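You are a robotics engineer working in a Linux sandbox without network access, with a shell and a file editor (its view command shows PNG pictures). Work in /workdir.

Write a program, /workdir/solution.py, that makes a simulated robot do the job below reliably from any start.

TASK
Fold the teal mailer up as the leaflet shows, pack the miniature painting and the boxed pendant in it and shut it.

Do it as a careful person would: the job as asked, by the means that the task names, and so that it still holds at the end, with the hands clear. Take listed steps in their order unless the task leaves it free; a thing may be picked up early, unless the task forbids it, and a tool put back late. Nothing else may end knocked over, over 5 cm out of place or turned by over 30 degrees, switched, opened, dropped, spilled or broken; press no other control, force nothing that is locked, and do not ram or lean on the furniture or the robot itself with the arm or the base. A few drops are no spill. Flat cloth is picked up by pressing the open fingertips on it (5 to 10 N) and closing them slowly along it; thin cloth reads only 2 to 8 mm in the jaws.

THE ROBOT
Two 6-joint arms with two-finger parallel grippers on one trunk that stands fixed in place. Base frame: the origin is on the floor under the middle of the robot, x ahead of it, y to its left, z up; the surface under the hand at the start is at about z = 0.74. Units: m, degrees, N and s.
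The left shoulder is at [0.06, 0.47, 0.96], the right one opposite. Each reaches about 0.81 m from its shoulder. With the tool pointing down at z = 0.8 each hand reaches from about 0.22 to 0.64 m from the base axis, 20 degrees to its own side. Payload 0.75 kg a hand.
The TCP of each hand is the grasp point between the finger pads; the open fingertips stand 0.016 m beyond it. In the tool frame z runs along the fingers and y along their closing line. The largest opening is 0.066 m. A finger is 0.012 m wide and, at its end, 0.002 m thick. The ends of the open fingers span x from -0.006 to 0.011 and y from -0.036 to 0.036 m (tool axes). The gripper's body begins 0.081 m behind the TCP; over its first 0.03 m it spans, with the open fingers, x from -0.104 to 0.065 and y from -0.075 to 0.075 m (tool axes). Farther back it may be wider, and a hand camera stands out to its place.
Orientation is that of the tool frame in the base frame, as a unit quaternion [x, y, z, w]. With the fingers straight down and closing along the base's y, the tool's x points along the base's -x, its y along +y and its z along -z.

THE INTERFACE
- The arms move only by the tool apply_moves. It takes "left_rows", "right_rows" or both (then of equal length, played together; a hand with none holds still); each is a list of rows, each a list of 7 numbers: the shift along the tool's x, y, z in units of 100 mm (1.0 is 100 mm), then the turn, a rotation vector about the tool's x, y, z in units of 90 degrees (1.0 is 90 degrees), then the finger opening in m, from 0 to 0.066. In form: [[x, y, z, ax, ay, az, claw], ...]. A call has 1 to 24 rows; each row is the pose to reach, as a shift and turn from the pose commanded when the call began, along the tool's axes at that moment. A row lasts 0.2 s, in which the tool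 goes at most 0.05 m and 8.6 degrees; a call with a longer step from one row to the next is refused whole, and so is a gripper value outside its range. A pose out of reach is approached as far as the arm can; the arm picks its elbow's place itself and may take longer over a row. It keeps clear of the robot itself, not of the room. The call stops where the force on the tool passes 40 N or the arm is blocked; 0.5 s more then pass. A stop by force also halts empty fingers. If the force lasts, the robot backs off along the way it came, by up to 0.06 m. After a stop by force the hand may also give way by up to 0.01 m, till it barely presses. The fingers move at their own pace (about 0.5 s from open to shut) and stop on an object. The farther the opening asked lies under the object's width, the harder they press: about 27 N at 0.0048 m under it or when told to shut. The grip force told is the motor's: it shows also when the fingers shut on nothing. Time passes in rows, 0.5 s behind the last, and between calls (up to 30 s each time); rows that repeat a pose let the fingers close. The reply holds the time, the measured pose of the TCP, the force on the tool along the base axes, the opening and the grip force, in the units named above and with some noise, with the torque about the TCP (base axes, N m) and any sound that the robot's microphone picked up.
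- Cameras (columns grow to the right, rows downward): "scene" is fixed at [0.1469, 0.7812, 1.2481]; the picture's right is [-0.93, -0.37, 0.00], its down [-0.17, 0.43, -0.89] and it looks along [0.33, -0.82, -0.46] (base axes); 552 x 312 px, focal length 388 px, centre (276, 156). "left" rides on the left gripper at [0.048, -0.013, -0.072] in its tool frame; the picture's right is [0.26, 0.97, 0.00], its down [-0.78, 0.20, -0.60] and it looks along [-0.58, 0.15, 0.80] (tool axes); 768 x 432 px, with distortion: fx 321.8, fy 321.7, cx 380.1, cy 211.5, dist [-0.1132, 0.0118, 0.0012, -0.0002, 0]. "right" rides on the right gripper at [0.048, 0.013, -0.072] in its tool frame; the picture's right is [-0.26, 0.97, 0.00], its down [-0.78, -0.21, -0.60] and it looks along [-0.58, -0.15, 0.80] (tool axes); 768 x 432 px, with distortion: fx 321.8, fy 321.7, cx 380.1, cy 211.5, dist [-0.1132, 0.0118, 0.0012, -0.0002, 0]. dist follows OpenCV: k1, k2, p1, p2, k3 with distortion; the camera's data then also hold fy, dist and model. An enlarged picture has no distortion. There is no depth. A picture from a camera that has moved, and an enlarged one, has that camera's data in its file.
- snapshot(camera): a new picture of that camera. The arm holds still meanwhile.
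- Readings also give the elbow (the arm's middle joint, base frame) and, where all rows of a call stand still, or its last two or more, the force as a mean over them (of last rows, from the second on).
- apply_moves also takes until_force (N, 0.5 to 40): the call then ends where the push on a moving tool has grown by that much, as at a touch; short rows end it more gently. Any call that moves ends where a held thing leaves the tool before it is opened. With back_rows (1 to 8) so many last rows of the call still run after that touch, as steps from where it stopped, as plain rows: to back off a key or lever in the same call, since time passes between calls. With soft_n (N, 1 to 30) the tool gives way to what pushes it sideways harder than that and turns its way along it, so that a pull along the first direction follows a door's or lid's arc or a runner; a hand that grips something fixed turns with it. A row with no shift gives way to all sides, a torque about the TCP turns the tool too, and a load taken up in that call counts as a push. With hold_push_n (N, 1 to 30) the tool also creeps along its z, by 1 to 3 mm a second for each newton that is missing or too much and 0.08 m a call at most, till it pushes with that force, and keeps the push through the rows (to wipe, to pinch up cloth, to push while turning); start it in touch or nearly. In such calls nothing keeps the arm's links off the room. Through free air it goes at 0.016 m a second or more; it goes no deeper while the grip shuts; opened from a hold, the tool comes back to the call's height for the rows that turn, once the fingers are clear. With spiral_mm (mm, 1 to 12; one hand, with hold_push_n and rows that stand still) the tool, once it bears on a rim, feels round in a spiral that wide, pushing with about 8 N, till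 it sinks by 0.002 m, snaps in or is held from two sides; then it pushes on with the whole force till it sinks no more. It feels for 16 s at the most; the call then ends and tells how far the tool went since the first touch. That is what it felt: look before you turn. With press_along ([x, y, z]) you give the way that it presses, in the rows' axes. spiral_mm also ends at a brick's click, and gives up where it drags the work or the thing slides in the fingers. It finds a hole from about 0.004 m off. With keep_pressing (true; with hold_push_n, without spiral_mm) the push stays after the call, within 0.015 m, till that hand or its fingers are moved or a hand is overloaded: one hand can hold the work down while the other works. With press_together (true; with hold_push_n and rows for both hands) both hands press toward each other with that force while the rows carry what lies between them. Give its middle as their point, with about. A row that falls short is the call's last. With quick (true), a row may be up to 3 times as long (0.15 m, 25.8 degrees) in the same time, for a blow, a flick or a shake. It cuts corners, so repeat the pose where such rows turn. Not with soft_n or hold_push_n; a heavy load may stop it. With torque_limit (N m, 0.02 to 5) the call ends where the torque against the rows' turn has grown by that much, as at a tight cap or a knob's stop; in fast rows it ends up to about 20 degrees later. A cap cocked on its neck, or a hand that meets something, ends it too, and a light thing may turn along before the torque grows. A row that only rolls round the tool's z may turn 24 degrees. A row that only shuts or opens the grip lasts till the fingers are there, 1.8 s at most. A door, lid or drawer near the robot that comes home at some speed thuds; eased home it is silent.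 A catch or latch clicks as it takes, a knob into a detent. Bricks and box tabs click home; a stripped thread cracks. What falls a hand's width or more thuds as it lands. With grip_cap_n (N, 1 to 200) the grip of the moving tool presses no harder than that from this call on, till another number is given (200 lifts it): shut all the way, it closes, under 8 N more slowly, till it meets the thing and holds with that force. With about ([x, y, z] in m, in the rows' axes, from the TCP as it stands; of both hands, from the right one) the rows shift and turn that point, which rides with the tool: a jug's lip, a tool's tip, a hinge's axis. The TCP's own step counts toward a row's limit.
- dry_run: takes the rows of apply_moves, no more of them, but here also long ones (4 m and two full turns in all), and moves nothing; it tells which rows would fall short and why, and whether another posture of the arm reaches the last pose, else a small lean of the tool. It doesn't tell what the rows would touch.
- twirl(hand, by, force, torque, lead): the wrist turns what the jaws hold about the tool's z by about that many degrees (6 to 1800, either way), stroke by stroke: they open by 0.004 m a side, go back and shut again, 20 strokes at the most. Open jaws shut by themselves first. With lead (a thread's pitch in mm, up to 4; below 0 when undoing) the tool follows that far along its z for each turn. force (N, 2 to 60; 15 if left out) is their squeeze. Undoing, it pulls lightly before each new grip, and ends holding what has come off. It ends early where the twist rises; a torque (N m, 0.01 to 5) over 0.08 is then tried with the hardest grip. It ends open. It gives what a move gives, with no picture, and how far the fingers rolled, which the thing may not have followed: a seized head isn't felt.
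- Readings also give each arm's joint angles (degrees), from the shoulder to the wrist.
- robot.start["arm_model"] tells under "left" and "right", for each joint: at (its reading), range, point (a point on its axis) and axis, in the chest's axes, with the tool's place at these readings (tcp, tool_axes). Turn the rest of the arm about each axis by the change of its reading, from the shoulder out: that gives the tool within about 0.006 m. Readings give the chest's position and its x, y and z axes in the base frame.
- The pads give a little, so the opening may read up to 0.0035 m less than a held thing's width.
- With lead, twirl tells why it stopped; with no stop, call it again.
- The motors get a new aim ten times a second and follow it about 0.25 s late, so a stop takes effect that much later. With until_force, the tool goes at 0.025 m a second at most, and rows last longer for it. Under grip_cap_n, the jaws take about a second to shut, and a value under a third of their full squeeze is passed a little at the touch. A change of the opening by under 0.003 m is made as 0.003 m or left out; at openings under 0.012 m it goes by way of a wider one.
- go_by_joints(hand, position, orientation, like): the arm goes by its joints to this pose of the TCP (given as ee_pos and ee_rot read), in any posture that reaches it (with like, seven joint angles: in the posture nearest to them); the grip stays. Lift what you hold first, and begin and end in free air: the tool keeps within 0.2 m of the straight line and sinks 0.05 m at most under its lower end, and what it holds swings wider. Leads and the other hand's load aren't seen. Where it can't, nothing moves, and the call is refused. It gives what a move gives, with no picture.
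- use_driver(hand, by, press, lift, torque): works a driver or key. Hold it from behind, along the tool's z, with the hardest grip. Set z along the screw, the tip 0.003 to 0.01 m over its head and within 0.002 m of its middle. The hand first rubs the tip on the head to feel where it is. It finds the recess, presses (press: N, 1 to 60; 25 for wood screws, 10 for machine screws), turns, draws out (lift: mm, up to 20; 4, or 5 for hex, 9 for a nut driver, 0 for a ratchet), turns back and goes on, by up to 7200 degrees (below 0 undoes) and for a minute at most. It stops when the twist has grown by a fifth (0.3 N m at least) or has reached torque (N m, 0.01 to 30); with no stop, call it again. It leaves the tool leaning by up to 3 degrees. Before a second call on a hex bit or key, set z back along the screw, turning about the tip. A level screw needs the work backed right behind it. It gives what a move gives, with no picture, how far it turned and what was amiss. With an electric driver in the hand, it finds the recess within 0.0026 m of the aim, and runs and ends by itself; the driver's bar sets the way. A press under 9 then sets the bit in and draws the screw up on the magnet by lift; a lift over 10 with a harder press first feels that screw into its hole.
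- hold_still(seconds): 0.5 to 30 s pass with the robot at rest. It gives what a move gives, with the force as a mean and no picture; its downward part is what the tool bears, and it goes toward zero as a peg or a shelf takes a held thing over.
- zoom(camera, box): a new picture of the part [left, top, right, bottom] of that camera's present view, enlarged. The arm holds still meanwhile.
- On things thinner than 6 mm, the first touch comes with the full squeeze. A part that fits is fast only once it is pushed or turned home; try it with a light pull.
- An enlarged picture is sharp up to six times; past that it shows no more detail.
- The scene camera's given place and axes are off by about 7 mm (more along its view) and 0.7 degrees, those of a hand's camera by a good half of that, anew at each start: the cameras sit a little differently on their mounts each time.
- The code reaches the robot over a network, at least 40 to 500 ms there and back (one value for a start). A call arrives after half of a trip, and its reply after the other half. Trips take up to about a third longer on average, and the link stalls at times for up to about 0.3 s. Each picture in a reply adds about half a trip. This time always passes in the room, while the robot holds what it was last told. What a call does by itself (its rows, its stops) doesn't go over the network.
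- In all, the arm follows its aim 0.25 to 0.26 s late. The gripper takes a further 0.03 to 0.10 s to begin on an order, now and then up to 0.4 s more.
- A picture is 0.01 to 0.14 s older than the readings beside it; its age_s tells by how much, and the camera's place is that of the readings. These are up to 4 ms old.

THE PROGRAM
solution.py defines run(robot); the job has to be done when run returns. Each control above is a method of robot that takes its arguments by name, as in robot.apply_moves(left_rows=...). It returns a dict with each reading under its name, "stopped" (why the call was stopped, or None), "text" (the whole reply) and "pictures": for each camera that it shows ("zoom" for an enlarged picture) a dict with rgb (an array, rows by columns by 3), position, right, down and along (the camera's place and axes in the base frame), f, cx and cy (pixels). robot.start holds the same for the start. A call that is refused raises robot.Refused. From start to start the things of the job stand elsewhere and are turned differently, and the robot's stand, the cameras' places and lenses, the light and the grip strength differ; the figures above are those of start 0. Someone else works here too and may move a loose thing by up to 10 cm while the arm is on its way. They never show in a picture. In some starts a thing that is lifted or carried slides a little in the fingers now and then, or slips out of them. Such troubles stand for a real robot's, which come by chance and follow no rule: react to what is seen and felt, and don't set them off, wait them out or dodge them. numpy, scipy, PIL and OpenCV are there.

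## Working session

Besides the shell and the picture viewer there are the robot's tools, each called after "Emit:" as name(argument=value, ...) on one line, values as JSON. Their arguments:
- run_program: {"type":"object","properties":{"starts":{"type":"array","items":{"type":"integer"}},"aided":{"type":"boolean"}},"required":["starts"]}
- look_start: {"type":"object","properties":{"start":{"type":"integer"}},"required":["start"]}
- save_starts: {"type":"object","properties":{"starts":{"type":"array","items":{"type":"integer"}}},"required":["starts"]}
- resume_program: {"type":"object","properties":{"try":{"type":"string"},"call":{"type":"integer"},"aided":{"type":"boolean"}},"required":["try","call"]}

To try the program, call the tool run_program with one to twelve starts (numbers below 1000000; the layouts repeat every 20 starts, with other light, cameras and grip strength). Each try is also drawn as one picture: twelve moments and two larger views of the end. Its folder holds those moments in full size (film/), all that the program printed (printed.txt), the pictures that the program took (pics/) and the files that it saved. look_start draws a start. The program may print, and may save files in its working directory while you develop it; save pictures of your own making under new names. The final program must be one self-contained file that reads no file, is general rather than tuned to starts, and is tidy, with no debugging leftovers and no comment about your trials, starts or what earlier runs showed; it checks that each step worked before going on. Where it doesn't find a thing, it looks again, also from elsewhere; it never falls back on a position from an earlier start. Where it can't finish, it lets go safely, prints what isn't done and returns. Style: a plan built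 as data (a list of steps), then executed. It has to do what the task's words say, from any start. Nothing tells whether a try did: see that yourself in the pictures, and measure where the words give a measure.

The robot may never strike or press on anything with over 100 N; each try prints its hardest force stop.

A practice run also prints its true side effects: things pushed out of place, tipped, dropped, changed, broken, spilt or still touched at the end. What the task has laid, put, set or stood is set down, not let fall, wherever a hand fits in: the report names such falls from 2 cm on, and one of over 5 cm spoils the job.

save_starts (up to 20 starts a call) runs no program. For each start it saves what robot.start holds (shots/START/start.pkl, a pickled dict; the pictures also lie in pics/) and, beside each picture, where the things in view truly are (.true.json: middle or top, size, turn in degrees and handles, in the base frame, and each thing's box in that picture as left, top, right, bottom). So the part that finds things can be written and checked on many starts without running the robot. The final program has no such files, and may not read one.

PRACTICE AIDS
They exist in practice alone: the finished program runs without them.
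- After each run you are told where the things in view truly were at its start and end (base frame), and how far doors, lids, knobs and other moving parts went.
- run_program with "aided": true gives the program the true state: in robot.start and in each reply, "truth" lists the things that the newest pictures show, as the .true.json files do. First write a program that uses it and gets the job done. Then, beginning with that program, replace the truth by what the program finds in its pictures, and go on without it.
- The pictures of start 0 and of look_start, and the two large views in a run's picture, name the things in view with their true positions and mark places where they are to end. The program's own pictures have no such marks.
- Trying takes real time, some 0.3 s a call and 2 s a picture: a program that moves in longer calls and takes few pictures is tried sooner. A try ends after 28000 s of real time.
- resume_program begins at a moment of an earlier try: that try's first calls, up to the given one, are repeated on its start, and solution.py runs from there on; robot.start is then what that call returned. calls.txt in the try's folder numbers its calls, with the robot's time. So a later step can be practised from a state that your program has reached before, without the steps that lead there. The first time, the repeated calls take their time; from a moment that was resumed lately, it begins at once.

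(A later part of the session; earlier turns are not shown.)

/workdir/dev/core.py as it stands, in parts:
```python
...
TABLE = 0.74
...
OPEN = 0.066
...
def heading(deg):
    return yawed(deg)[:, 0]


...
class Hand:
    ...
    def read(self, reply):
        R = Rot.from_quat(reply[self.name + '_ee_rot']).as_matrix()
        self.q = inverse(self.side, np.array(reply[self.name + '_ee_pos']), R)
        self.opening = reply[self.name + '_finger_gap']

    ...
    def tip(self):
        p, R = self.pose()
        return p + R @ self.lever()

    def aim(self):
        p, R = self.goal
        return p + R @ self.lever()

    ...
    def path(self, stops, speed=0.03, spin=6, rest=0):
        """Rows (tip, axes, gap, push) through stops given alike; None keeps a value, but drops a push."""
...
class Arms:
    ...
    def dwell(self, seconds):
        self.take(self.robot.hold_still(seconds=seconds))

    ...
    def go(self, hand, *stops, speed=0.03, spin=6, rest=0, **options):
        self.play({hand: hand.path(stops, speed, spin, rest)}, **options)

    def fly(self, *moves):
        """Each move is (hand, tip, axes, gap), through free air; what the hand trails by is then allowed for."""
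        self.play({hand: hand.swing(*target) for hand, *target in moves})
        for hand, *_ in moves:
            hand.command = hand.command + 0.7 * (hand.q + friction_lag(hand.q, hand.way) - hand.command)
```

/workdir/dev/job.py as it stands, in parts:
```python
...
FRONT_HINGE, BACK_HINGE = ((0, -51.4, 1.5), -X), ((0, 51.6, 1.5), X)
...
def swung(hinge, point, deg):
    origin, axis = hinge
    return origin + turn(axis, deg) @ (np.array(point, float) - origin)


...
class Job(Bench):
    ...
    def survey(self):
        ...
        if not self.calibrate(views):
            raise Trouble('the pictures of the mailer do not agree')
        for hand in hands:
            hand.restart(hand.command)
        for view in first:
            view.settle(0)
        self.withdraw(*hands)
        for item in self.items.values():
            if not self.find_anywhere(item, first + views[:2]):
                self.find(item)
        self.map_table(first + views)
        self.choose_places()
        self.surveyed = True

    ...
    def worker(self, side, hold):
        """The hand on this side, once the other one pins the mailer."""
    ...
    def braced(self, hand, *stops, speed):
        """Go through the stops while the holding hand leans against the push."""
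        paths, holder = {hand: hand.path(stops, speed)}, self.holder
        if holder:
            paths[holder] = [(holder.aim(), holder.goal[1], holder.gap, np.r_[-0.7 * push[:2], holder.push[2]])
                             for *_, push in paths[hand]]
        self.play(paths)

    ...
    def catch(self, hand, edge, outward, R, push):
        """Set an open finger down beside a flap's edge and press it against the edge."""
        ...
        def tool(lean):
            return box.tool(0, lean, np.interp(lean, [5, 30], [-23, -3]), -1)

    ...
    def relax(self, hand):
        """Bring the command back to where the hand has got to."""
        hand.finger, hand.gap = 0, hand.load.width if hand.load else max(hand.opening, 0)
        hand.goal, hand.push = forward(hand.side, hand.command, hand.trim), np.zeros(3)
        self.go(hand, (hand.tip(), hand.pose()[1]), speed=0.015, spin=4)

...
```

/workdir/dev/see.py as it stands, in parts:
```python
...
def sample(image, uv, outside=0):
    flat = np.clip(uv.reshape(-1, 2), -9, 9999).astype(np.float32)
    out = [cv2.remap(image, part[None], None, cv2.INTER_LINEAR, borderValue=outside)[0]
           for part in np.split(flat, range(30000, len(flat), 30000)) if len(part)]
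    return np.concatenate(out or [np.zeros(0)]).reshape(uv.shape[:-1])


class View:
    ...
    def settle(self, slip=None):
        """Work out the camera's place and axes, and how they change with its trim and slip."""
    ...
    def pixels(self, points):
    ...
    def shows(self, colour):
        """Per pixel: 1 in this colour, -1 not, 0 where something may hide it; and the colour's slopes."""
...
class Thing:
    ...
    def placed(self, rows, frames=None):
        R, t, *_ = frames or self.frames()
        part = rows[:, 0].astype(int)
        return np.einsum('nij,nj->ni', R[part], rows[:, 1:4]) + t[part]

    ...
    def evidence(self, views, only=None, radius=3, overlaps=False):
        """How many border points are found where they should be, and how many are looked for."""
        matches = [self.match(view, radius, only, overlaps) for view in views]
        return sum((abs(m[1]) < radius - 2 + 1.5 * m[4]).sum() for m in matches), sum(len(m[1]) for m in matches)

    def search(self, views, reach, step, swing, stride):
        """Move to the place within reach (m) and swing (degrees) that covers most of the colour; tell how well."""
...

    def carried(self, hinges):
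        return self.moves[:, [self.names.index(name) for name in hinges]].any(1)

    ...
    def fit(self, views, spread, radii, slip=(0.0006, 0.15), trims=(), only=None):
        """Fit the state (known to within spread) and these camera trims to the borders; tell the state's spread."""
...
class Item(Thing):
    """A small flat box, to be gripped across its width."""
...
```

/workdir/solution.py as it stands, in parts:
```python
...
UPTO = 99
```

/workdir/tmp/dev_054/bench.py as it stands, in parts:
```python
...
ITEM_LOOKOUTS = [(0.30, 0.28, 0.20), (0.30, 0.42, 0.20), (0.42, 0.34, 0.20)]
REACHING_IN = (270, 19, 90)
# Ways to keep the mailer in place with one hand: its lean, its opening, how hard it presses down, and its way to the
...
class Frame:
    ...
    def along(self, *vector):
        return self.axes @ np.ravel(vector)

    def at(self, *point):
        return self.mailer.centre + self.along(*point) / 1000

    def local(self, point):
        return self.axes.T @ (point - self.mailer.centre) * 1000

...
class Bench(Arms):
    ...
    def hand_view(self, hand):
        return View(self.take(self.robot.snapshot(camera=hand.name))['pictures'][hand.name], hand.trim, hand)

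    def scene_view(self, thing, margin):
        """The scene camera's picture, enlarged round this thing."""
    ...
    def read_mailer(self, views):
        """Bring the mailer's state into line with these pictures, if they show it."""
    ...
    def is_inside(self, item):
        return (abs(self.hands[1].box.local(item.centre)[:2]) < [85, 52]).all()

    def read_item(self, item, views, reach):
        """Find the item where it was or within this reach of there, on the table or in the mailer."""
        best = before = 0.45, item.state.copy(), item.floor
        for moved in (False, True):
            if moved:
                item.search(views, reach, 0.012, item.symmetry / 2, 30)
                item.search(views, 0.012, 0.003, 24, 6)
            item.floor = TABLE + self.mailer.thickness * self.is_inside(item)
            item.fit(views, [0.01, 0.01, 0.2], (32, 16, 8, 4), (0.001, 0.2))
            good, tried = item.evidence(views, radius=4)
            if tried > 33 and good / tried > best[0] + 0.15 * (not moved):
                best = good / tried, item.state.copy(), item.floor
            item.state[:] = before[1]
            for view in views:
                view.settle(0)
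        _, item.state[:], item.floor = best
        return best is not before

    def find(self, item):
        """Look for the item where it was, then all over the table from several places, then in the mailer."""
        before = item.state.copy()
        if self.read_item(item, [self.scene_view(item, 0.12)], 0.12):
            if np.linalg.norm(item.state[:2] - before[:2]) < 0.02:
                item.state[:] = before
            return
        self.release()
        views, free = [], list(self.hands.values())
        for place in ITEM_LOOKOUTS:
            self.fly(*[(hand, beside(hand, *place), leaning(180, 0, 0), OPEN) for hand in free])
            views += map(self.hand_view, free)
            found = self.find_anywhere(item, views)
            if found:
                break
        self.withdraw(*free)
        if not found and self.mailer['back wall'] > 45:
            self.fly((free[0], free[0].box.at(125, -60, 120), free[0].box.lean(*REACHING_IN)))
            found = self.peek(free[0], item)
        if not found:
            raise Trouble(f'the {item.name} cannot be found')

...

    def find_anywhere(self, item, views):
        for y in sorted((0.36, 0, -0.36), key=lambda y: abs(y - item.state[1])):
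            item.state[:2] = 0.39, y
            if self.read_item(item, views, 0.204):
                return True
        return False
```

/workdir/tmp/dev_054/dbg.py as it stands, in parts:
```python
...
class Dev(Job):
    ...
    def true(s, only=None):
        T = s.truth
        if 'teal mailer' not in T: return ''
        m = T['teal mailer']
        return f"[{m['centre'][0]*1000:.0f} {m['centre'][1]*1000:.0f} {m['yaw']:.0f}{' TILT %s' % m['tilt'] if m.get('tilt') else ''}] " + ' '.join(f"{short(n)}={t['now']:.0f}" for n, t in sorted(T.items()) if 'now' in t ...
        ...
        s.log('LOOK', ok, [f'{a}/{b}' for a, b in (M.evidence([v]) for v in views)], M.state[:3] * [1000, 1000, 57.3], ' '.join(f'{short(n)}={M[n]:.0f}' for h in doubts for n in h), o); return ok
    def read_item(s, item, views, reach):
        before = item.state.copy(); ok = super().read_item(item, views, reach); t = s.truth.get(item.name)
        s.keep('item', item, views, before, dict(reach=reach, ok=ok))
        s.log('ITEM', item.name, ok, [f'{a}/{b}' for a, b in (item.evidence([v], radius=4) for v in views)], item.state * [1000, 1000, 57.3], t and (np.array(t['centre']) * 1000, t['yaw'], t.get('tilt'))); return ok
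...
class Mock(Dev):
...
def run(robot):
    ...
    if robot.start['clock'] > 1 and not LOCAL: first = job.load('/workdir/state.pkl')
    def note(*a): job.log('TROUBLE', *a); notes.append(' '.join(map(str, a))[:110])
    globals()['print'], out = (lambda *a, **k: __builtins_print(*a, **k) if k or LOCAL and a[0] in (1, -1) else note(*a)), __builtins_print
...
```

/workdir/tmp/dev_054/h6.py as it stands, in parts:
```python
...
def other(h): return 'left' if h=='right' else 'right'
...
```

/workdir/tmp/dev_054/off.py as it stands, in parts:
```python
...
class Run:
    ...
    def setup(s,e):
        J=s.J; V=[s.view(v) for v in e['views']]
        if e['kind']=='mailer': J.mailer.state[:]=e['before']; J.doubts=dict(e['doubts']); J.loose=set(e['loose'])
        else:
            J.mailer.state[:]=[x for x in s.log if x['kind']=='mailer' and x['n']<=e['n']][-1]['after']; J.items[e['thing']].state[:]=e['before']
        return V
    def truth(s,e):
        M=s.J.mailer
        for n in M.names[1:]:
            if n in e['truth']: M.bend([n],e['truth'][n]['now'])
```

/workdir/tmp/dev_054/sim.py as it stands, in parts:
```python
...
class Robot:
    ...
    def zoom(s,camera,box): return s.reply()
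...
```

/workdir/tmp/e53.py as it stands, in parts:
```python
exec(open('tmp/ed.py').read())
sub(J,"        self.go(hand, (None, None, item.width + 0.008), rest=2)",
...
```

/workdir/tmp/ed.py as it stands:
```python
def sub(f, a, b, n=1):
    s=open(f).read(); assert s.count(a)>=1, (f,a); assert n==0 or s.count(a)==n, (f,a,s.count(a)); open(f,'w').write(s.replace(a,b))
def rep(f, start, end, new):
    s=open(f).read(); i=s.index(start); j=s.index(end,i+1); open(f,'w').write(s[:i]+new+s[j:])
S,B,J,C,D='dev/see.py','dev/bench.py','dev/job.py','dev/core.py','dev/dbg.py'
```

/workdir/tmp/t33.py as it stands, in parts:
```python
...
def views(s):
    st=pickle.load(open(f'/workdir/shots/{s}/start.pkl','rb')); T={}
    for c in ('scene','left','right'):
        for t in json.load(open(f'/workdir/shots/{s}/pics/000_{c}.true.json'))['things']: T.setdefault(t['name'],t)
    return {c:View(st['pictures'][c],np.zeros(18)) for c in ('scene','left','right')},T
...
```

```bash
cd /workdir && python3 - <<'E'
exec(open('tmp/ed.py').read())
rep(B,'    def read_item(','    def find(self','''    def read_item(self, item, views, reach, spots=()):
        """Find the item where it was, or within this reach of there or of these spots, on the table or in the mailer."""
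        best = before = 0.55, item.state.copy(), item.floor
        for spot in (None, before[1][:2], *spots):
            if spot is not None:
                item.state[:2] = spot
                item.search(views, reach, 0.012, item.symmetry / 2, 30)
                item.search(views, 0.012, 0.003, 24, 6)
            item.floor = TABLE + self.mailer.thickness * self.is_inside(item)
            item.fit(views, [0.01, 0.01, 0.2], (32, 16, 8, 4), (0.001, 0.2))
            good, tried = item.evidence(views, radius=4)
            if tried > 33 and good / tried * item.cover(views) > best[0]:
                best = good / tried * item.cover(views), item.state.copy(), item.floor
            item.state[:] = before[1]
            for view in views:
                view.settle(0)
        _, item.state[:], item.floor = best
        return best is not before

''')
s=open(B).read(); i=s.index('\n    def find_anywhere('); open(B,'w').write(s[:i])
sub(B,'found = self.find_anywhere(item, views)','found = self.read_item(item, views, 0.096, ALL_OVER)')
sub(J,'if not self.find_anywhere(item, first + views[:2]):','if not self.read_item(item, first + views[:2], 0.096, ALL_OVER):')
sub(B,"REACHING_IN =","ALL_OVER = list(product((0.3, 0.48), (-0.45, -0.27, -0.09, 0.09, 0.27, 0.45)))\nREACHING_IN =")
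sub(S,'''    def carried(self, hinges):''','''    def cover(self, views):
        """The share of its faces, as far as they may be seen, that shows its colour."""
        seen = np.array([sample(view.shows(self.colour)[0], view.pixels(self.placed(self.face))) for view in views])
        return (seen > 0.5).sum() / max(1, (abs(seen) > 0.5).sum())

    def carried(self, hinges):''')
sub(D,'''    def read_item(s, item, views, reach):
        before = item.state.copy(); ok = super().read_item(item, views, reach)''','''    def read_item(s, item, views, reach, spots=()):
        before = item.state.copy(); ok = super().read_item(item, views, reach, spots)''')
sub(D,'''    def read_item(s, item, views, reach):
        t = s.truth''','''    def read_item(s, item, views, reach, spots=()):
        t = s.truth''')
sub('tmp/t37.py',"ok=J.find_anywhere(I,[V['scene']]); g,tr=I.evidence([V['scene']],radius=4); out+=[ok,g/max(tr,1),","ok=J.read_item(I,[V['scene']],.096,ALL_OVER); g,tr=I.evidence([V['scene']],radius=4); out+=[ok,I.cover([V['scene']]),")
sub('tmp/t37.py',">35 or",">82 or")
E
time python3 tmp/t37.py
cat > tmp/t38.py <<'E'
# re-run all logged item reads
exec(open('/workdir/dev/off.py').read())
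from multiprocessing import Pool
def one(name):
    R=Run(name); o=[]; last=None
    for e in R.log:
        if e['kind']!='item' or (e['n'],e['thing'])==last or e['n']>60 and name=='054_start33': continue
        last=e['n'],e['thing']
        try: V=R.setup(e)
        except IndexError:
            V=[R.view(v) for v in e['views']]; R.J.mailer.state[:]=[x for x in R.log if x['kind']=='mailer'][0]['after']; R.J.items[e['thing']].state[:]=e['before']
        I=R.J.items[e['thing']]; I.floor=TABLE; wide=e['reach']>.2; ok=R.J.read_item(I,V,*((.096,ALL_OVER) if wide else (e['reach'],))); t=e['truth'][I.name]
        d=np.linalg.norm(I.state[:2]-t['centre'][:2])*1000; d0=np.linalg.norm(e['after'][:2]-t['centre'][:2])*1000
        g,tr=I.evidence(V,radius=4); hands=[v for v in e['views'] if v['side']]; kind='W' if wide else 'P' if len(V)==1 and hands else 'H' if hands else 'S'
        o.append((kind,I.name[0],ok,d,e['ok'],d0,I.cover(V),g/max(tr,1),f"{name[:3]}_{name[9:]}:{e['n']}"))
    return o
if __name__=='__main__':
    A=sum(Pool(2).map(one,[os.path.basename(d) for d in sorted(glob.glob('/workdir/runs/054_start*')) if not d.endswith('24')]),[])
    for k in 'WSHP':
        for it in 'mb':
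            L=[a for a in A if a[:2]==(k,it)]; G=[a for a in L if a[2]]
            print(k,it,len(L),'ok',len(G),'was',sum(a[4] for a in L),'cover min %.2f'%min(a[6] for a in G),'dmax %.0f'%max(a[3] for a in G),[f'{a[8]} {a[2]} {a[3]:.0f} c{a[6]:.2f} r{a[7]:.2f}' for a in L if not a[2] or a[3]>16 or a[6]<.8][:8])
E
time python3 tmp/t38.py
```

```text
[0.   1.   0.   0.53 0.01 0.87 1.   0.   1.28 1.   0.   1.78]
[159.     1.     0.97  25.2    1.39   2.01   1.     1.   255.35   1.     1.   615.56]
[ 19.     1.     0.13   9.63   0.54   1.19   1.     0.21 255.35   1.     0.88 600.44]
[101.     1.     0.02   2.63   0.17   1.07   1.     0.97  65.28   1.     0.   139.74]
[114.     1.     0.22   8.22   0.08   1.16   1.     0.   134.8    1.     0.86   3.69]
[125.     1.     0.94   3.74   0.56   1.07   1.     0.88  18.14   1.     0.94 615.56]
[146.     1.     0.14  12.76   0.42   1.     1.     0.02 171.85   1.     0.86  10.18]
[152.     1.     0.3    7.94   0.31   1.2    1.     0.98  14.04   1.     0.   150.75]
W m 27 ok 27 was 11 cover min 0.96 dmax 16 []
W b 21 ok 21 was 12 cover min 0.83 dmax 15 []
S m 46 ok 36 was 33 cover min 0.85 dmax 24 ['054_21:28 False 3 c0.81 r0.95', '054_21:285 False 4 c0.00 r0.00', '054_21:519 False 4 c0.91 r1.00', '054_29:349 False 13 c0.00 r0.00', '054_29:582 False 17 c1.00 r1.00', '054_33:43 False 643 c0.00 r0.00', '054_34:25 False 738 c0.00 r0.00', '054_34:35 True 24 c0.95 r0.89']
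S b 36 ok 26 was 26 cover min 0.79 dmax 17 ['054_21:38 True 8 c0.79 r0.00', '054_22:457 False 3 c0.96 r0.77', '054_22:728 False 2 c1.00 r1.00', '054_26:65 True 17 c0.79 r0.39', '054_26:312 False 3 c0.90 r0.90', '054_26:574 False 4 c1.00 r1.00', '054_29:362 True 7 c0.80 r0.00', '054_29:616 True 7 c0.80 r0.00']
H m 42 ok 42 was 40 cover min 0.86 dmax 37 ['054_26:35 True 27 c0.86 r0.14', '054_34:601 True 37 c1.00 r0.90']
H b 32 ok 31 was 32 cover min 0.84 dmax 13 ['054_30:729 False 10 c0.71 r0.73']
P m 8 ok 8 was 8 cover min 0.95 dmax 11 []
P b 8 ok 8 was 8 cover min 0.76 dmax 11 ['054_30:747 True 8 c0.76 r0.95']
real	1m4.702s
user	1m34.925s
sys	0m17.064s

real	0m22.498s
user	0m39.443s
sys	0m0.697s
```

```bash
cd /workdir && python3 - <<'E'
exec(open('tmp/ed.py').read())
rep(B,"            item.fit(views, [0.01, 0.01, 0.2], (32, 16, 8, 4)","        _, item.state[:], item.floor = best",'''            for radii in ((32, 16, 8), (8, 4)):
                item.fit(views, [0.01, 0.01, 0.2], radii, (0.001, 0.2))
                good, tried = item.evidence(views, radius=4)
                for view in views:
                    view.settle(0)
            share = good / max(tried, 50) * min(1, item.cover(views) + 0.3)
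            alone = all(np.linalg.norm(item.centre - other.centre) > 0.035 for other in self.items.values() if other is not item)
            if alone and share > best[0]:
                best = share, item.state.copy(), item.floor
            item.state[:] = before[1]
''')
sub(B,'best = before = 0.55,','best = before = 0.6,')
sub('tmp/t37.py',"    for I in (Item('miniature painting',purple,51,76,17),Item('boxed pendant',pink,52,52,18)):","    J.items={0:Item('miniature painting',purple,51,76,17),1:Item('boxed pendant',pink,52,52,18)}\n    for I in J.items.values():")
E
python3 tmp/t37.py; python3 tmp/t38.py
```

```text
[0.   1.   0.   0.53 0.01 0.85 1.   0.72 1.13 1.   0.65 1.45]
[159.     1.     0.97  25.2    1.39   1.34   1.     1.    75.19   1.     1.    54.38]
W m 27 ok 27 was 11 cover min 0.96 dmax 16 []
W b 21 ok 21 was 12 cover min 0.83 dmax 16 []
S m 46 ok 36 was 33 cover min 0.82 dmax 25 ['054_21:28 False 3 c0.81 r0.95', '054_21:285 False 4 c0.00 r0.00', '054_21:519 False 4 c0.91 r1.00', '054_29:349 False 13 c0.00 r0.00', '054_29:582 False 17 c1.00 r1.00', '054_33:43 False 643 c0.00 r0.00', '054_34:25 False 738 c0.00 r0.00', '054_34:35 True 25 c1.00 r0.91']
S b 36 ok 26 was 26 cover min 0.74 dmax 23 ['054_21:38 True 9 c0.79 r0.00', '054_21:58 True 10 c0.79 r0.05', '054_21:298 True 10 c0.79 r0.09', '054_21:552 True 10 c0.79 r0.05', '054_22:54 True 23 c0.74 r0.25', '054_22:75 True 22 c0.74 r0.26', '054_22:457 False 3 c0.96 r0.77', '054_22:728 False 2 c1.00 r1.00']
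H m 42 ok 41 was 40 cover min 0.92 dmax 37 ['054_26:35 False 66 c0.54 r0.01', '054_34:601 True 37 c1.00 r0.90']
H b 32 ok 32 was 32 cover min 0.71 dmax 13 ['054_30:729 True 9 c0.71 r0.75']
P m 8 ok 8 was 8 cover min 0.95 dmax 11 []
P b 8 ok 8 was 8 cover min 0.76 dmax 11 ['054_30:747 True 8 c0.76 r0.95']
```

```bash
cd /workdir && cat tmp/t24.py; python3 tmp/t24.py 052 | cut -c1-200; python3 tmp/t24.py 054 | cut -c1-200; grep -n -A22 "ACT crease the back" runs/054_start22/log.txt | cut -c1-170 | head -60
```

```text
import re,sys,glob,numpy as np
runs=sum([sorted(glob.glob(f'runs/{p}*')) for p in sys.argv[1:]],[])
for r in runs:
    L=open(r+'/log.txt').read().split('\n')
    for i,l in enumerate(L):
        if 'ACT crease the back' in l:
            j=i+1; cur={}; o=''; n=0
            while j<len(L) and not re.search('ACT|STEP',L[j]):
                m=re.search(r'mv  (\w) \[([^\]]*)\] e\[([^\]]*)\] g(\d+)( f\[([^\]]*)\])? \[([^\]]*)\](.*)',L[j]); j+=1
                if not m: continue
                cur.update({k:int(v) for k,v in re.findall(r'(\w+)=(-?\d+)',m[8])})
                if m[6] and float(m[6].split()[1])<-5:
                    e=[float(x) for x in m[3].split()]; h=m[1]; pose=m[7]
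                    o+=f" | {e[0]:+.0f},{e[1]:+.0f},{e[2]:+.0f} {cur.get('bw',0)}/{cur.get('l',0)}/{cur.get(h+'lw',0)}"
            print(f"{r[5:].replace('_start',':'):7s}",h,f'{pose:12s}',o,'=>',cur.get('bw'),cur.get('l'))
052:12  r 365 -4 -89    | -1,-0,+2 0/0/0 | +1,-1,-0 4/4/4 | +1,-2,-0 9/9/6 | +1,-2,+0 13/12/9 | +1,-2,+0 18/14/9 | +1,-3,+0 23/14/9 => 6 -2
052:15  r 359 4 -93     | -2,-0,+1 0/0/0 | -1,-1,+2 5/5/3 | -1,-2,+2 10/10/6 | -1,-2,+1 13/12/8 | -1,-3,+2 18/15/8 | -1,-2,+1 23/15/8 => 6 -2
052:16  l 359 -4 -91    | -3,-0,+1 0/0/0 | -2,-1,-2 4/3/3 | -2,-1,-1 9/8/6 | -1,-1,-1 12/12/8 | -1,-2,+0 18/14/8 | -1,-2,+1 23/14/8 => 6 -2
052:18  l 361 -5 -89    | -1,-0,+4 0/0/0 | +0,-1,-2 4/3/3 | -0,-1,-0 9/9/6 | -0,-2,+1 13/13/9 | -0,-2,+0 18/13/9 | -22,-22,-1 2/13/9 => 2 13
052:19  r 361 3 -91     | -2,+0,+1 0/0/0 | -0,-1,-2 4/4/3 | +0,-1,-2 9/8/5 | +0,-1,-1 13/12/8 | -0,-2,-0 18/13/8 | +0,-3,+1 24/13/8 => 6 -2
052:22  l 341 44 -66    | -0,-0,+1 0/0/0 | -0,-0,-0 5/4/3 | -1,-1,+1 10/9/6 | -1,-1,-1 13/12/8 | -17,-29,-2 13/12/8 | -14,-24,-2 13/12/8 => 13 12
052:22  l 341 44 -66    | -1,-0,+1 0/0/0 | -0,-1,+1 5/5/3 | -0,-1,+0 9/9/6 | -1,-2,-0 13/13/9 | -14,-25,-1 13/13/9 | -12,-24,-3 13/13/9 => 13 13
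052:22  l 342 45 -66    | -1,-1,+1 0/0/0 | -0,-1,-0 6/2/2 | -0,-1,-0 10/7/5 | -0,-1,-1 14/11/7 | -17,-29,-3 14/11/7 | -13,-23,-2 14/11/7 => 14 11
052:22  l 342 45 -66    | -1,-1,+1 0/0/0 | -0,-1,+1 6/3/2 | -0,-1,-0 10/7/5 | -1,-1,-0 14/11/8 | -14,-24,-1 14/11/8 | -13,-23,-1 14/11/8 => 14 11
052:22  l 342 45 -66    | +1,-1,+1 0/0/0 | +1,-1,-0 6/2/2 | +0,-1,-0 11/7/5 | +1,-2,-0 14/11/7 | -12,-23,-0 14/11/7 | -12,-22,-2 14/11/7 => 14 11
052:23  r 363 -11 -88   | -1,-1,+2 0/0/0 | +0,-2,+2 5/4/3 | +0,-3,+2 10/9/6 | +0,-4,+3 14/13/9 | +0,-4,+1 19/13/9 | -28,-28,+0 4/13/9 => 4 13
052:25  r 358 -33 -106  | -0,-0,+1 0/0/0 | -0,-1,+2 5/4/3 | +0,-2,+2 10/9/7 | -0,-2,+1 14/12/9 | -0,-2,+2 19/12/9 | -10,-14,+1 3/-2/9 => 3 -2
052:28  r 360 -4 -89    | -2,-1,+2 0/0/0 | -1,-1,+1 5/4/3 | -1,-2,+0 9/9/6 | -1,-2,+0 13/13/9 | -1,-3,+1 18/15/9 | -1,-3,+2 23/15/9 => 6 -2
052:30  l 337 29 -66    | +1,-0,+1 0/0/0 | +1,-1,+1 5/4/4 | +1,-1,+1 9/9/7 | +1,-2,-0 13/12/9 | +1,-2,+0 18/14/11 | +1,-2,-0 23/14/11 => 6 -2
052:37  l 359 11 -90    | -2,-1,+1 0/0/0 | -2,-1,+4 5/5/3 | -2,-1,+0 9/9/6 | -2,-1,+1 13/12/8 | -2,-2,+2 18/12/8 | -2,-2,+2 24/12/8 => 6 -2
052:7   r 367 -1 -95    | -3,+0,+1 0/0/0 | -3,-0,+2 5/4/3 | -3,-1,+1 10/8/6 | -3,-2,+2 14/13/8 | -3,-2,+2 19/13/8 | -3,-2,+3 24/13/8 => 6 -2
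054:20  r 356 -3 -91    | +0,-0,+1 0/0/0 | +2,-2,-2 4/4/4 | +2,-2,-1 9/9/7 | +2,-3,-1 12/13/10 | +2,-3,-1 16/16/12 | +1,-5,-2 16/23/12 => 2 6
054:21  r 358 4 -87     | -1,-0,+2 0/0/0 | -0,-1,+3 5/5/4 | -0,-2,+2 9/10/7 | -0,-3,+3 13/14/9 | -1,-4,+2 15/20/11 | -37,-33,-2 15/4/11 => 15 4
054:22  l 342 42 -68    | -0,-1,+1 0/0/0 | -0,-1,+2 5/5/4 | +0,-2,+2 9/10/7 | -0,-2,+1 13/14/10 | -20,-38,-1 13/14/10 | -16,-32,-1 13/14/10 => 13 14
054:22  l 342 43 -68    | +0,-1,+1 0/0/0 | +0,-1,+3 4/6/4 | +0,-2,+2 9/11/7 | -6,-12,+2 9/2/7 | -18,-33,+0 9/2/7 | -15,-31,+1 9/2/7 => 9 2
054:22  l 342 43 -68    | -0,-1,+1 0/0/0 | -0,-2,+0 4/6/3 | -0,-2,-1 9/11/6 | -0,-3,-0 12/15/6 | -22,-37,-0 12/2/6 | -18,-30,-1 12/2/6 => 12 2
054:26  l 357 4 -91     | -1,+0,+1 0/0/0 | +0,-1,-1 4/4/3 | +0,-2,-0 9/9/6 | +0,-2,-1 12/12/9 | +0,-3,+1 17/15/11 | +0,-4,-0 19/20/11 => 4 5
054:29  r 352 9 -89     | -1,-1,+4 0/0/0 => None None
054:29  r 350 8 -90     | +0,-1,+2 0/0/0 | +1,-1,+0 4/4/4 | +1,-2,+0 9/9/7 | +1,-2,+1 12/13/10 | +1,-2,-1 16/15/12 | +1,-4,+2 22/15/12 => 6 15
054:30  l 336 30 -68    | +2,-1,+2 0/0/0 | +2,-1,+1 5/4/4 | +2,-2,+1 9/10/7 | +2,-2,+1 12/14/11 | +1,-4,+1 14/20/14 | -0,-6,+0 14/29/14 => 14 7
054:31  l 360 10 -87    | -3,-1,+1 0/0/0 | -3,-0,+0 4/4/3 | -3,-1,+1 9/9/6 | -3,-2,+3 13/13/8 | -3,-2,+2 18/13/8 | -3,-2,+2 22/13/8 => 6 13
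054:34  r 353 1 -89     | -2,+1,+1 0/0/0 | +0,-0,+2 5/5/3 | +0,-1,+0 9/9/6 | +0,-1,+0 13/12/9 | -44,-40,-2 13/12/9 | -35,-36,-3 13/12/9 => 13 12
054:34  r 353 1 -89     | -0,+0,+1 0/0/0 | -0,+0,+2 5/4/3 | -0,-0,+2 10/9/6 | -0,-1,+2 14/12/9 | -1,-2,+3 18/15/11 | -40,-38,-3 3/15/11 => 3 15
054:37  l 357 13 -90    | -1,-1,+2 0/0/0 | -1,-1,+0 4/4/3 | -1,-2,+1 9/10/6 | -1,-2,+1 12/13/9 | -1,-3,+1 15/19/11 | -1,-6,+1 15/29/11 => 15 8
054:7   l 371 7 -91     | -2,-1,+3 0/0/0 | -1,-2,+1 4/4/3 | -0,-2,+0 8/10/7 | -0,-2,-0 12/13/9 | -0,-3,-1 15/18/12 | -2,-5,-0 15/26/12 => 15 7
166: 202   427 ACT crease the back wall
167- 203   432   mv  l [100.   0. 110.] e[1.4 2.3 0.7] g0 [341 42 -68] 
168- 205   442   mv  l [155.  40. 170.] e[ 2.4  2.2 -0.9] g64 [341 42 -68] 
169- 208   442 LOOK True ['308/325', '198/210', '281/286'] [341.2  41.3 -67.9]  off [ 0.2 -0.7  0.1]
170- 209   450   mv  r [120. -10. 120.] e[-0.4 -1.9 -0.5] g0 [341 42 -68] 
171- 210   451   mv  r [ 2. -4. 80.] e[ 1.   0.4 -0.2] g0 [341 42 -68] 
172- 212   451 LOOK True ['309/326', '185/198'] [340.3  40.6 -68. ]  off [-0.7 -1.4  0. ]
173- 213   454   mv  r [ 2. -4. 12.] e[1.6 0.6 1.5] g0 [341 42 -68] 
174- 214   456   mv  r [ 2. -4.  3.] e[ 0.1 -0.7  1.1] g0 [341 42 -68] 
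175- 215   458   mv  r [ 2. -4.  3.] e[ 0.  -0.4  0.8] g0 f[  0.   0. -22.] [341 42 -68] 
176- 217   458 LOOK True ['253/272', '134/146'] [340.4  40.9 -68. ]  off [-0.6 -1.1  0. ]
177- 219   470   mv  l [170. 120. 110.] e[ 1.4 -1.1 -0.5] g64 [342 42 -68] 
178- 220   472   mv  l [ 97. 204.  40.] e[1.1 0.8 0.7] g64 [342 42 -68] 
179- 221   473   mv  l [ 97. 204.   6.] e[-0.8 -1.  -0.7] g64 [342 42 -68] 
180- 222   474   mv  l [ 97. 204.  -1.] e[ 0.1 -0.7  1.7] g64 f[ 0.  0. -3.] [342 42 -68] 
181- 223   477   mv  l [ 95. 198.  -0.] e[-0.3 -0.8  0.9] g66 f[ -4. -10.  -4.] [342 42 -68] 
182- 224   479   mv  l [ 95. 196.  19.] e[-0.1 -1.2  1.6] g66 f[ -4. -10.   0.] [342 42 -68] bw=5 llw=4 l=5
183- 225   481   mv  l [ 95. 193.  39.] e[ 0.  -1.8  1.8] g66 f[ -4. -10.   0.] [342 42 -68] bw=9 llw=7 l=10
184- 226   482   mv  l [ 95. 188.  54.] e[-0.2 -2.4  1.3] g66 f[ -4. -10.   0.] [342 42 -68] bw=13 llw=10 l=14
185- 227   484   mv  l [ 95. 182.  68.] e[-20.2 -38.   -0.7] g64 f[ -4. -10.   0.] [342 42 -68] 
186- 228   485   mv  l [ 95. 175.  79.] e[-16.2 -31.6  -1.1] g64 f[-4. -9.  0.] [342 42 -68] 
187- 230   491   mv  l [100. 208.  28.] e[-0.4  2.3  1.1] g64 [342 43 -68] 
188- 231   492   mv  l [130. 205.  70.] e[-0.3  0.8  0.3] g64 [342 43 -68] 
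--
191: 235   503 ACT crease the back wall
192- 237   515   mv  l [170. 120. 110.] e[ 1.2 -1.9  0.2] g64 [342 43 -68] 
193- 238   517   mv  l [ 97. 204.  40.] e[ 1.2 -0.7 -0.7] g64 [342 43 -68] 
194- 239   518   mv  l [ 97. 204.   6.] e[-1.7 -0.6  0.2] g64 [342 43 -68] 
195- 240   520   mv  l [ 97. 204.  -1.] e[ 0.3 -1.7  1.6] g64 f[ 0.  0. -3.] [342 43 -68] 
196- 241   522   mv  l [ 95. 197.  -0.] e[ 0.  -0.9  1.4] g66 f[ -4. -10.  -4.] [342 43 -68] 
197- 242   524   mv  l [ 95. 196.  19.] e[ 0.5 -1.4  2.7] g66 f[ -4. -10.   0.] [342 43 -68] bw=4 llw=4 l=6
198- 243   526   mv  l [ 95. 193.  39.] e[ 0.1 -2.2  2.2] g66 f[ -4. -10.   0.] [342 43 -68] bw=9 llw=7 l=11
199- 244   527   mv  l [ 95. 188.  54.] e[ -6.1 -11.5   2.4] g64 f[ -4. -10.   0.] [342 43 -68] l=2
200- 245   529   mv  l [ 95. 182.  68.] e[-18.4 -33.2   0.3] g64 f[ -4. -10.   0.] [342 43 -68] 
201- 246   530   mv  l [ 95. 175.  79.] e[-15.2 -30.7   0.6] g64 f[-4. -9.  0.] [342 43 -68] 
202- 248   536   mv  l [100. 208.  28.] e[-0.9  4.2  2. ] g64 [342 43 -68] 
203- 249   538   mv  l [130. 205.  70.] e[-0.2  4.   2.8] g64 [342 43 -68] 
204- 251   548   mv  l [155.  40. 170.] e[-0.8  1.7  0.6] g64 [342 43 -68] 
205- 253   548 LOOK True ['258/274', '131/143'] [341.2  42.1 -67.8] bw=0 off [-0.8 -0.9  0.2]
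206: 253   548 ACT crease the back wall
207- 255   560   mv  l [170. 120. 110.] e[0.2 0.5 0.7] g64 [342 43 -68] 
208- 256   562   mv  l [ 97. 204.  40.] e[ 0.9 -1.7  0.8] g64 [342 43 -68] 
209- 257   563   mv  l [ 97. 204.   6.] e[-0.3  0.7  0.4] g64 [342 43 -68] 
210- 258   565   mv  l [ 97. 204.  -1.] e[ 1.3 -0.2  1.6] g64 f[ 0.  0. -3.] [342 43 -68] 
211- 259   568   mv  l [ 95. 198.  -0.] e[-0.3 -1.2  1. ] g66 f[ -4. -10.  -4.] [342 43 -68] 
212- 260   570   mv  l [ 95. 196.  19.] e[-0.4 -1.6  0.1] g66 f[ -4. -10.   0.] [342 43 -68] bw=4 llw=3 l=6
213- 261   571   mv  l [ 95. 193.  39.] e[-0.1 -2.4 -0.6] g66 f[ -4. -10.   0.] [342 43 -68] bw=9 llw=6 l=11
214- 262   573   mv  l [ 95. 188.  54.] e[-0.3 -2.6 -0.1] g66 f[ -4. -10.   0.] [342 43 -68] bw=12 l=15
215- 263   574   mv  l [ 95. 182.  68.] e[-21.5 -37.2  -0. ] g64 f[ -4. -10.   0.] [342 43 -68] l=2
216- 264   576   mv  l [ 95. 175.  79.] e[-17.5 -30.5  -1.4] g64 f[-4. -9.  0.] [342 43 -68] 
217- 266   582   mv  l [100. 208.  28.] e[ 1.   1.7 -0.9] g64 [342 43 -68] 
218- 267   583   mv  l [130. 205.  70.] e[ 1.2  1.3 -1. ] g64 [342 43 -68] 
219- 269   594   mv  l [154.  40. 170.] e[-0.5  1.9 -2.4] g64 [342 43 -68] 
220- 271   594 LOOK True ['256/273', '128/146'] [341.5  42.4 -67.8] bw=0 off [-0.5 -0.6  0.2]
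221- 271   594 STEP 8 crease the back wall True x3 [342 43 -68] fw=85 lfe=-8 l=2 rfe=-8
222- 271   594 ACT lift the back wall
223- 273   606   mv  l [170. 120. 110.] e[ 1.7 -0.9  0.6] g64 [342 43 -68] 
224- 274   607   mv  l [ 99. 203.  40.] e[ 0.9 -0.7  0.3] g64 [342 43 -68] 
225- 275   608   mv  l [ 99. 203.   6.] e[ 0.2 -1.7 -0.8] g64 [342 43 -68] 
226- 276   610   mv  l [ 99. 203.  -1.] e[ 0.3 -1.6  1.6] g64 f[ 0.  0. -3.] [342 43 -68] 
```

```bash
cd /workdir
python3 - <<'E'
exec(open('tmp/ed.py').read())
sub(D,"    def note(*a):","    if 'experiment' in globals(): return experiment(job)\n    def note(*a):")
E
cat > dev/mk.sh <<'E'
#!/bin/bash
# mk.sh [UPTO]  -> debug build ; mk.sh final -> final build ; mk.sh exp FILE -> debug build with an experiment
cd /workdir
if [ "$1" = final ]; then cat dev/core.py dev/see.py dev/bench.py dev/job.py > solution.py
elif [ "$1" = exp ]; then (cat dev/core.py dev/see.py dev/bench.py dev/job.py dev/dbg.py; echo "UPTO = 99"; cat $2) > solution.py
else (cat dev/core.py dev/see.py dev/bench.py dev/job.py dev/dbg.py; echo "UPTO = ${1:-99}") > solution.py; fi
python3 -c "compile(open('solution.py').read(),'s','exec')"
E
cat > tmp/x1.py <<'E'
def experiment(job):
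    hand = job.worker(job.lead, 'middle'); box = hand.box
    job.fly((hand, box.at(170, 120, 110), box.tool(70, 6, -12, 1), OPEN))
    def trial(name, F=6.5, back=6, aside=-12, back2=None, aside2=None, side=0, inward=0, step=2, hold=0, line=70, way=248, x=95, down=None):
        edge = (x, 204.3 - (x - 76.4) * .3723 + .1, -1); w = heading(way); R = box.tool(line, back, aside, 1)
        job.catch(hand, edge[:2], 70, R, F * w)
        if down: job.braced(hand, (None, None, None, box.along(w) * F - down * Z), speed=.03)
        best = 0; o = ''
        for a in np.arange(step, 23.1, step):
            t = min(1, a / 12); R = box.tool(line, back + t * ((back if back2 is None else back2) - back), aside + t * ((aside if aside2 is None else aside2) - aside), 1)
            p = swung(BACK_HINGE, edge, a) + side * a / 22 * heading(-20) - inward * (a / 22) ** 2 * Y
            job.braced(hand, (box.at(p), R, None, box.along(w) * F), speed=0.006 if step < 5 else .015)
            if hold and abs(a - 10) < .1: job.dwell(hold)
            e = box.local(hand.tip()) - box.local(hand.aim())
            if np.hypot(*e[:2]) > 7: break
            best = a; o = f"bw {job.truth['back wall']['now']:.0f} l {job.truth['lid']['now']:.0f} e {e.round(1)}"
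        job.braced(hand, (box.at(swung(BACK_HINGE, edge, best * .5) + 3 * Z), None, None, box.along(w) * 2), (box.at(100, 208, 28),), speed=0.012)
        job.go(hand, (box.at(100, 208, 45),)); job.fresh = False
        job.read_mailer([job.scene_view(job.mailer, .04)])
        print(name, best, o, '| then', job.true()[:14], job.truth['back wall']['now'], job.truth['lid']['now'])
    for name, k in [('base', {}), ('hold', dict(hold=12)), ('fast', dict(step=7)), ('back0', dict(back=0)), ('back15', dict(back=15)), ('aside0', dict(aside=0)),
                    ('aside-25', dict(aside=-25)), ('side+3', dict(side=3)), ('side-3', dict(side=-3)), ('to-15', dict(back2=-15)), ('to20', dict(back2=20)),
                    ('inward', dict(inward=2.1)), ('down12', dict(down=12)), ('roll', dict(aside=0, aside2=-20)), ('line85', dict(line=85)), ('x87', dict(x=87))]:
        try: trial(name, **k)
        except Trouble as t: print(name, t); job.relax(hand); job.go(hand, (box.at(100, 208, 45),))
E
dev/mk.sh exp tmp/x1.py; grep STEP runs/054_start22/log.txt | sed -n 6,8p; cp runs/054_start22/state7.pkl state.pkl
```

```text
 202   427 STEP 6 fold the front wall up True x1 [341 42 -68] fw=85 lfe=-8 rfe=-8
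 202   427 STEP 7 firm up the front wall True x0 [341 42 -68] fw=85 lfe=-8 rfe=-8
 271   594 STEP 8 crease the back wall True x3 [342 43 -68] fw=85 lfe=-8 l=2 rfe=-8
```

Emit:
resume_program(try="054_start22", call=202, aided=true)

```text
start 22: the program ran to its end; ended at 809 s after 272 calls; force stops 0; side effects: mailer is still touched; picture: runs/058_start22/film.png
truly, at the start (base frame, m): teal mailer middle [0.333, 0.111, 0.741], turned -152.0 degrees; miniature painting middle [0.349, 0.415, 0.748], turned -75.0 degrees; teal mailer inside top [0.335, 0.108, 0.743], turned -152.0 degrees; boxed pendant middle [0.291, -0.186, 0.749], turned -80.0 degrees; teal mailer right back ear middle [0.276, -0.009, 0.741], turned to 0.0 degrees (shut 90.0, open 0.0); teal mailer left front ear middle [0.391, 0.232, 0.741], turned to -0.0 degrees (shut 90.0, open 0.0); teal mailer right lid wing middle [0.322, -0.077, 0.741], turned to 0.0 degrees (shut 90.0, open 0.0); teal mailer right outer wall middle [0.229, 0.056, 0.741], turned to -0.0 degrees (shut 90.0, open 0.0); teal mailer back wall middle [0.372, 0.04, 0.741], turned to -0.0 degrees (shut 90.0, open 0.0); teal mailer right wall top middle [0.2, 0.041, 0.741], turned to -0.0 degrees (shut 90.0, open 0.0); teal mailer right inner wall middle [0.172, 0.026, 0.741], turned to -0.0 degrees (shut 90.0, open 0.0); teal mailer lid middle [0.409, -0.03, 0.741], turned to -0.0 degrees (shut 90.0, open 0.0); teal mailer front wall middle [0.296, 0.183, 0.741], turned to 0.0 degrees (shut 90.0, open 0.0); teal mailer left outer wall middle [0.438, 0.167, 0.741], turned to -0.0 degrees (shut 90.0, open 0.0); teal mailer left wall top middle [0.467, 0.182, 0.741], turned to -0.0 degrees (shut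 90.0, open 0.0); teal mailer right front ear middle [0.201, 0.131, 0.741], turned to -0.0 degrees (shut 90.0, open 0.0)
truly, at the end (base frame, m): teal mailer middle [0.342, 0.044, 0.741], turned -67.0 degrees; miniature painting middle [0.434, 0.404, 0.748], turned -78.0 degrees; teal mailer inside top [0.346, 0.045, 0.743], turned -67.0 degrees; boxed pendant middle [0.443, -0.259, 0.749], turned -90.0 degrees; teal mailer front wall middle [0.292, 0.023, 0.771], turned to 85.0 degrees (shut 90.0, open 0.0); teal mailer left lid wing middle [0.452, 0.196, 0.742], turned to 0.9 degrees (shut 90.0, open 0.0); teal mailer back wall middle [0.417, 0.075, 0.742], turned to 0.2 degrees (shut 90.0, open 0.0); teal mailer lid middle [0.49, 0.105, 0.742], turned to -0.4 degrees (shut 90.0, open 0.0); teal mailer right front ear middle [0.331, -0.077, 0.769], turned to -8.1 degrees (shut 90.0, open 0.0); teal mailer right outer wall middle [0.387, -0.065, 0.742], turned to 0.1 degrees (shut 90.0, open 0.0); teal mailer left front ear middle [0.248, 0.121, 0.769], turned to -8.1 degrees (shut 90.0, open 0.0); teal mailer left outer wall middle [0.297, 0.153, 0.742], turned to 0.1 degrees (shut 90.0, open 0.0); teal mailer left back ear middle [0.374, 0.173, 0.742], turned to 0.1 degrees (shut 90.0, open 0.0); teal mailer tuck flap middle [0.56, 0.134, 0.742], turned to 0.3 degrees (shut 90.0, open 0.0); teal mailer right back ear middle [0.457, -0.025, 0.742], turned to 0.1 degrees (shut 90.0, open 0.0); teal mailer right wall top middle [0.4, -0.096, 0.742], turned to 0.6 degrees (shut 90.0, open 0.0)
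truly, parts that move: teal mailer right back ear turns from 90 (shut) to 0 (open) degrees: 0 at the start, -0.2 to 0.3 on the way, 0.1 at the end; teal mailer left front ear turns from 90 (shut) to 0 (open) degrees: -0 at the start, -20.1 to 0.2 on the way, -8.1 at the end; teal mailer right lid wing turns from 90 (shut) to 0 (open) degrees: 0 at the start, 0 to 0.3 on the way, 0.3 at the end; teal mailer right outer wall turns from 90 (shut) to 0 (open) degrees: -0 at the start, -0.1 to 0.1 on the way, 0.1 at the end; teal mailer back wall turns from 90 (shut) to 0 (open) degrees: -0 at the start, -0.1 to 14.5 on the way, 0.2 at the end; teal mailer right wall top turns from 90 (shut) to 0 (open) degrees: -0 at the start, -0 to 1.1 on the way, 0.6 at the end; teal mailer right inner wall turns from 90 (shut) to 0 (open) degrees: -0 at the start, -0 to -0 on the way, -0 at the end; teal mailer lid turns from 90 (shut) to 0 (open) degrees: -0 at the start, -1.3 to 12.5 on the way, -0.4 at the end
base 22.0 bw 14 l 12 e [ 0.5 -1.6  1.1] | then [341 43 -68] f 0.5 -0.8
hold 20.0 bw 12 l 10 e [ 1.5 -1.  -0.5] | then [342 43 -68] f 0.7 -1.1
fast 21.0 bw 13 l 11 e [ 0.8 -1.1 -1. ] | then [342 43 -68] f 0.2 0.5
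back0 0  | then [342 43 -68] f 0.0 -0.0
back15 20.0 bw 12 l 11 e [-0.8 -1.9  0.8] | then [342 43 -68] f 0.8 -1.2
aside0 20.0 bw 14 l 11 e [-0.3 -1.8  2. ] | then [342 43 -68] f 0.8 -1.3
aside-25 22.0 bw 13 l 11 e [ 0.8 -0.2 -1.2] | then [342 44 -68] f 0.1 -0.2
side+3 22.0 bw 14 l 12 e [-1.7 -1.3  1.5] | then [342 44 -67] f 0.2 0.6
side-3 22.0 bw 14 l 11 e [ 1.2 -1.4 -0.2] | then [342 44 -68] f 0.2 0.6
to-15 a pose was out of reach
to20 22.0 bw 14 l 12 e [-1.6 -1.7  1.6] | then [342 44 -68] f 0.2 0.7
inward 22.0 bw 14 l 12 e [0.3 0.1 0.4] | then [342 44 -68] f 0.2 0.7
down12 22.0 bw 14 l 12 e [ 0.4 -2.6  1.4] | then [342 44 -67] f 0.2 -0.4
roll 22.0 bw 14 l 11 e [-0.5 -2.  -0.8] | then [342 44 -67] f 0.3 -0.5
line85 0  | then [342 44 -67] f 0.0 0.0
x87 22.0 bw 14 l 12 e [-1.5 -1.1  0.1] | then [342 44 -67] f 0.2 -0.4
```

```bash
cd /workdir && cat > tmp/x2.py <<'E'
def experiment(job):
    hand = job.worker(job.lead, 'middle'); box = hand.box
    job.fly((hand, box.at(170, 120, 110), box.tool(70, 6, -12, 1), OPEN))
    edge = (95, 197.5, -1); w = heading(248); R = box.tool(70, 6, -12, 1); F = 9
    job.catch(hand, edge[:2], 70, R, F * w)
    uv = job.hand_view(hand).pixels(hand.tip()); B = [int(uv[0] - 56), int(uv[1] - 36), int(uv[0] + 72), int(uv[1] + 36)]; ims = []
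    def shot(a):
        im = np.array(job.robot.zoom(camera=hand.name, box=B)['pictures']['zoom']['rgb']); im = np.uint8(255 * (im / 255) ** .6); cv2.putText(im, str(a), (10, 50), 0, 1.6, (255, 0, 0), 3); ims.append(cv2.resize(im, (512, 288)))
        uv = job.overview.pixels(hand.tip()); im = np.array(job.robot.zoom(camera='scene', box=[int(uv[0] - 46), int(uv[1] - 30), int(uv[0] + 46), int(uv[1] + 22)])['pictures']['zoom']['rgb']); ims.append(cv2.resize(im, (512, 288)))
    shot(0)
    for a in range(2, 35, 2):
        job.braced(hand, (box.at(swung(BACK_HINGE, edge, a)), R, None, box.along(w) * F), speed=0.006)
        e = box.local(hand.tip()) - box.local(hand.aim())
        print(a, job.truth['back wall']['now'], job.truth['lid']['now'], job.truth['left lid wing']['now'], e.round(1), end=' | ')
        if np.hypot(*e[:2]) > 7: break
        if a in (10, 18, 22, 24, 26): shot(a)
    ims += [ims[0] * 0] * (-len(ims) % 4)
    cv2.imwrite('contact.png', np.vstack([np.hstack(ims[i:i + 4]) for i in range(0, len(ims), 4)])[..., ::-1])
E
dev/mk.sh exp tmp/x2.py
```

```text
(no output)
```

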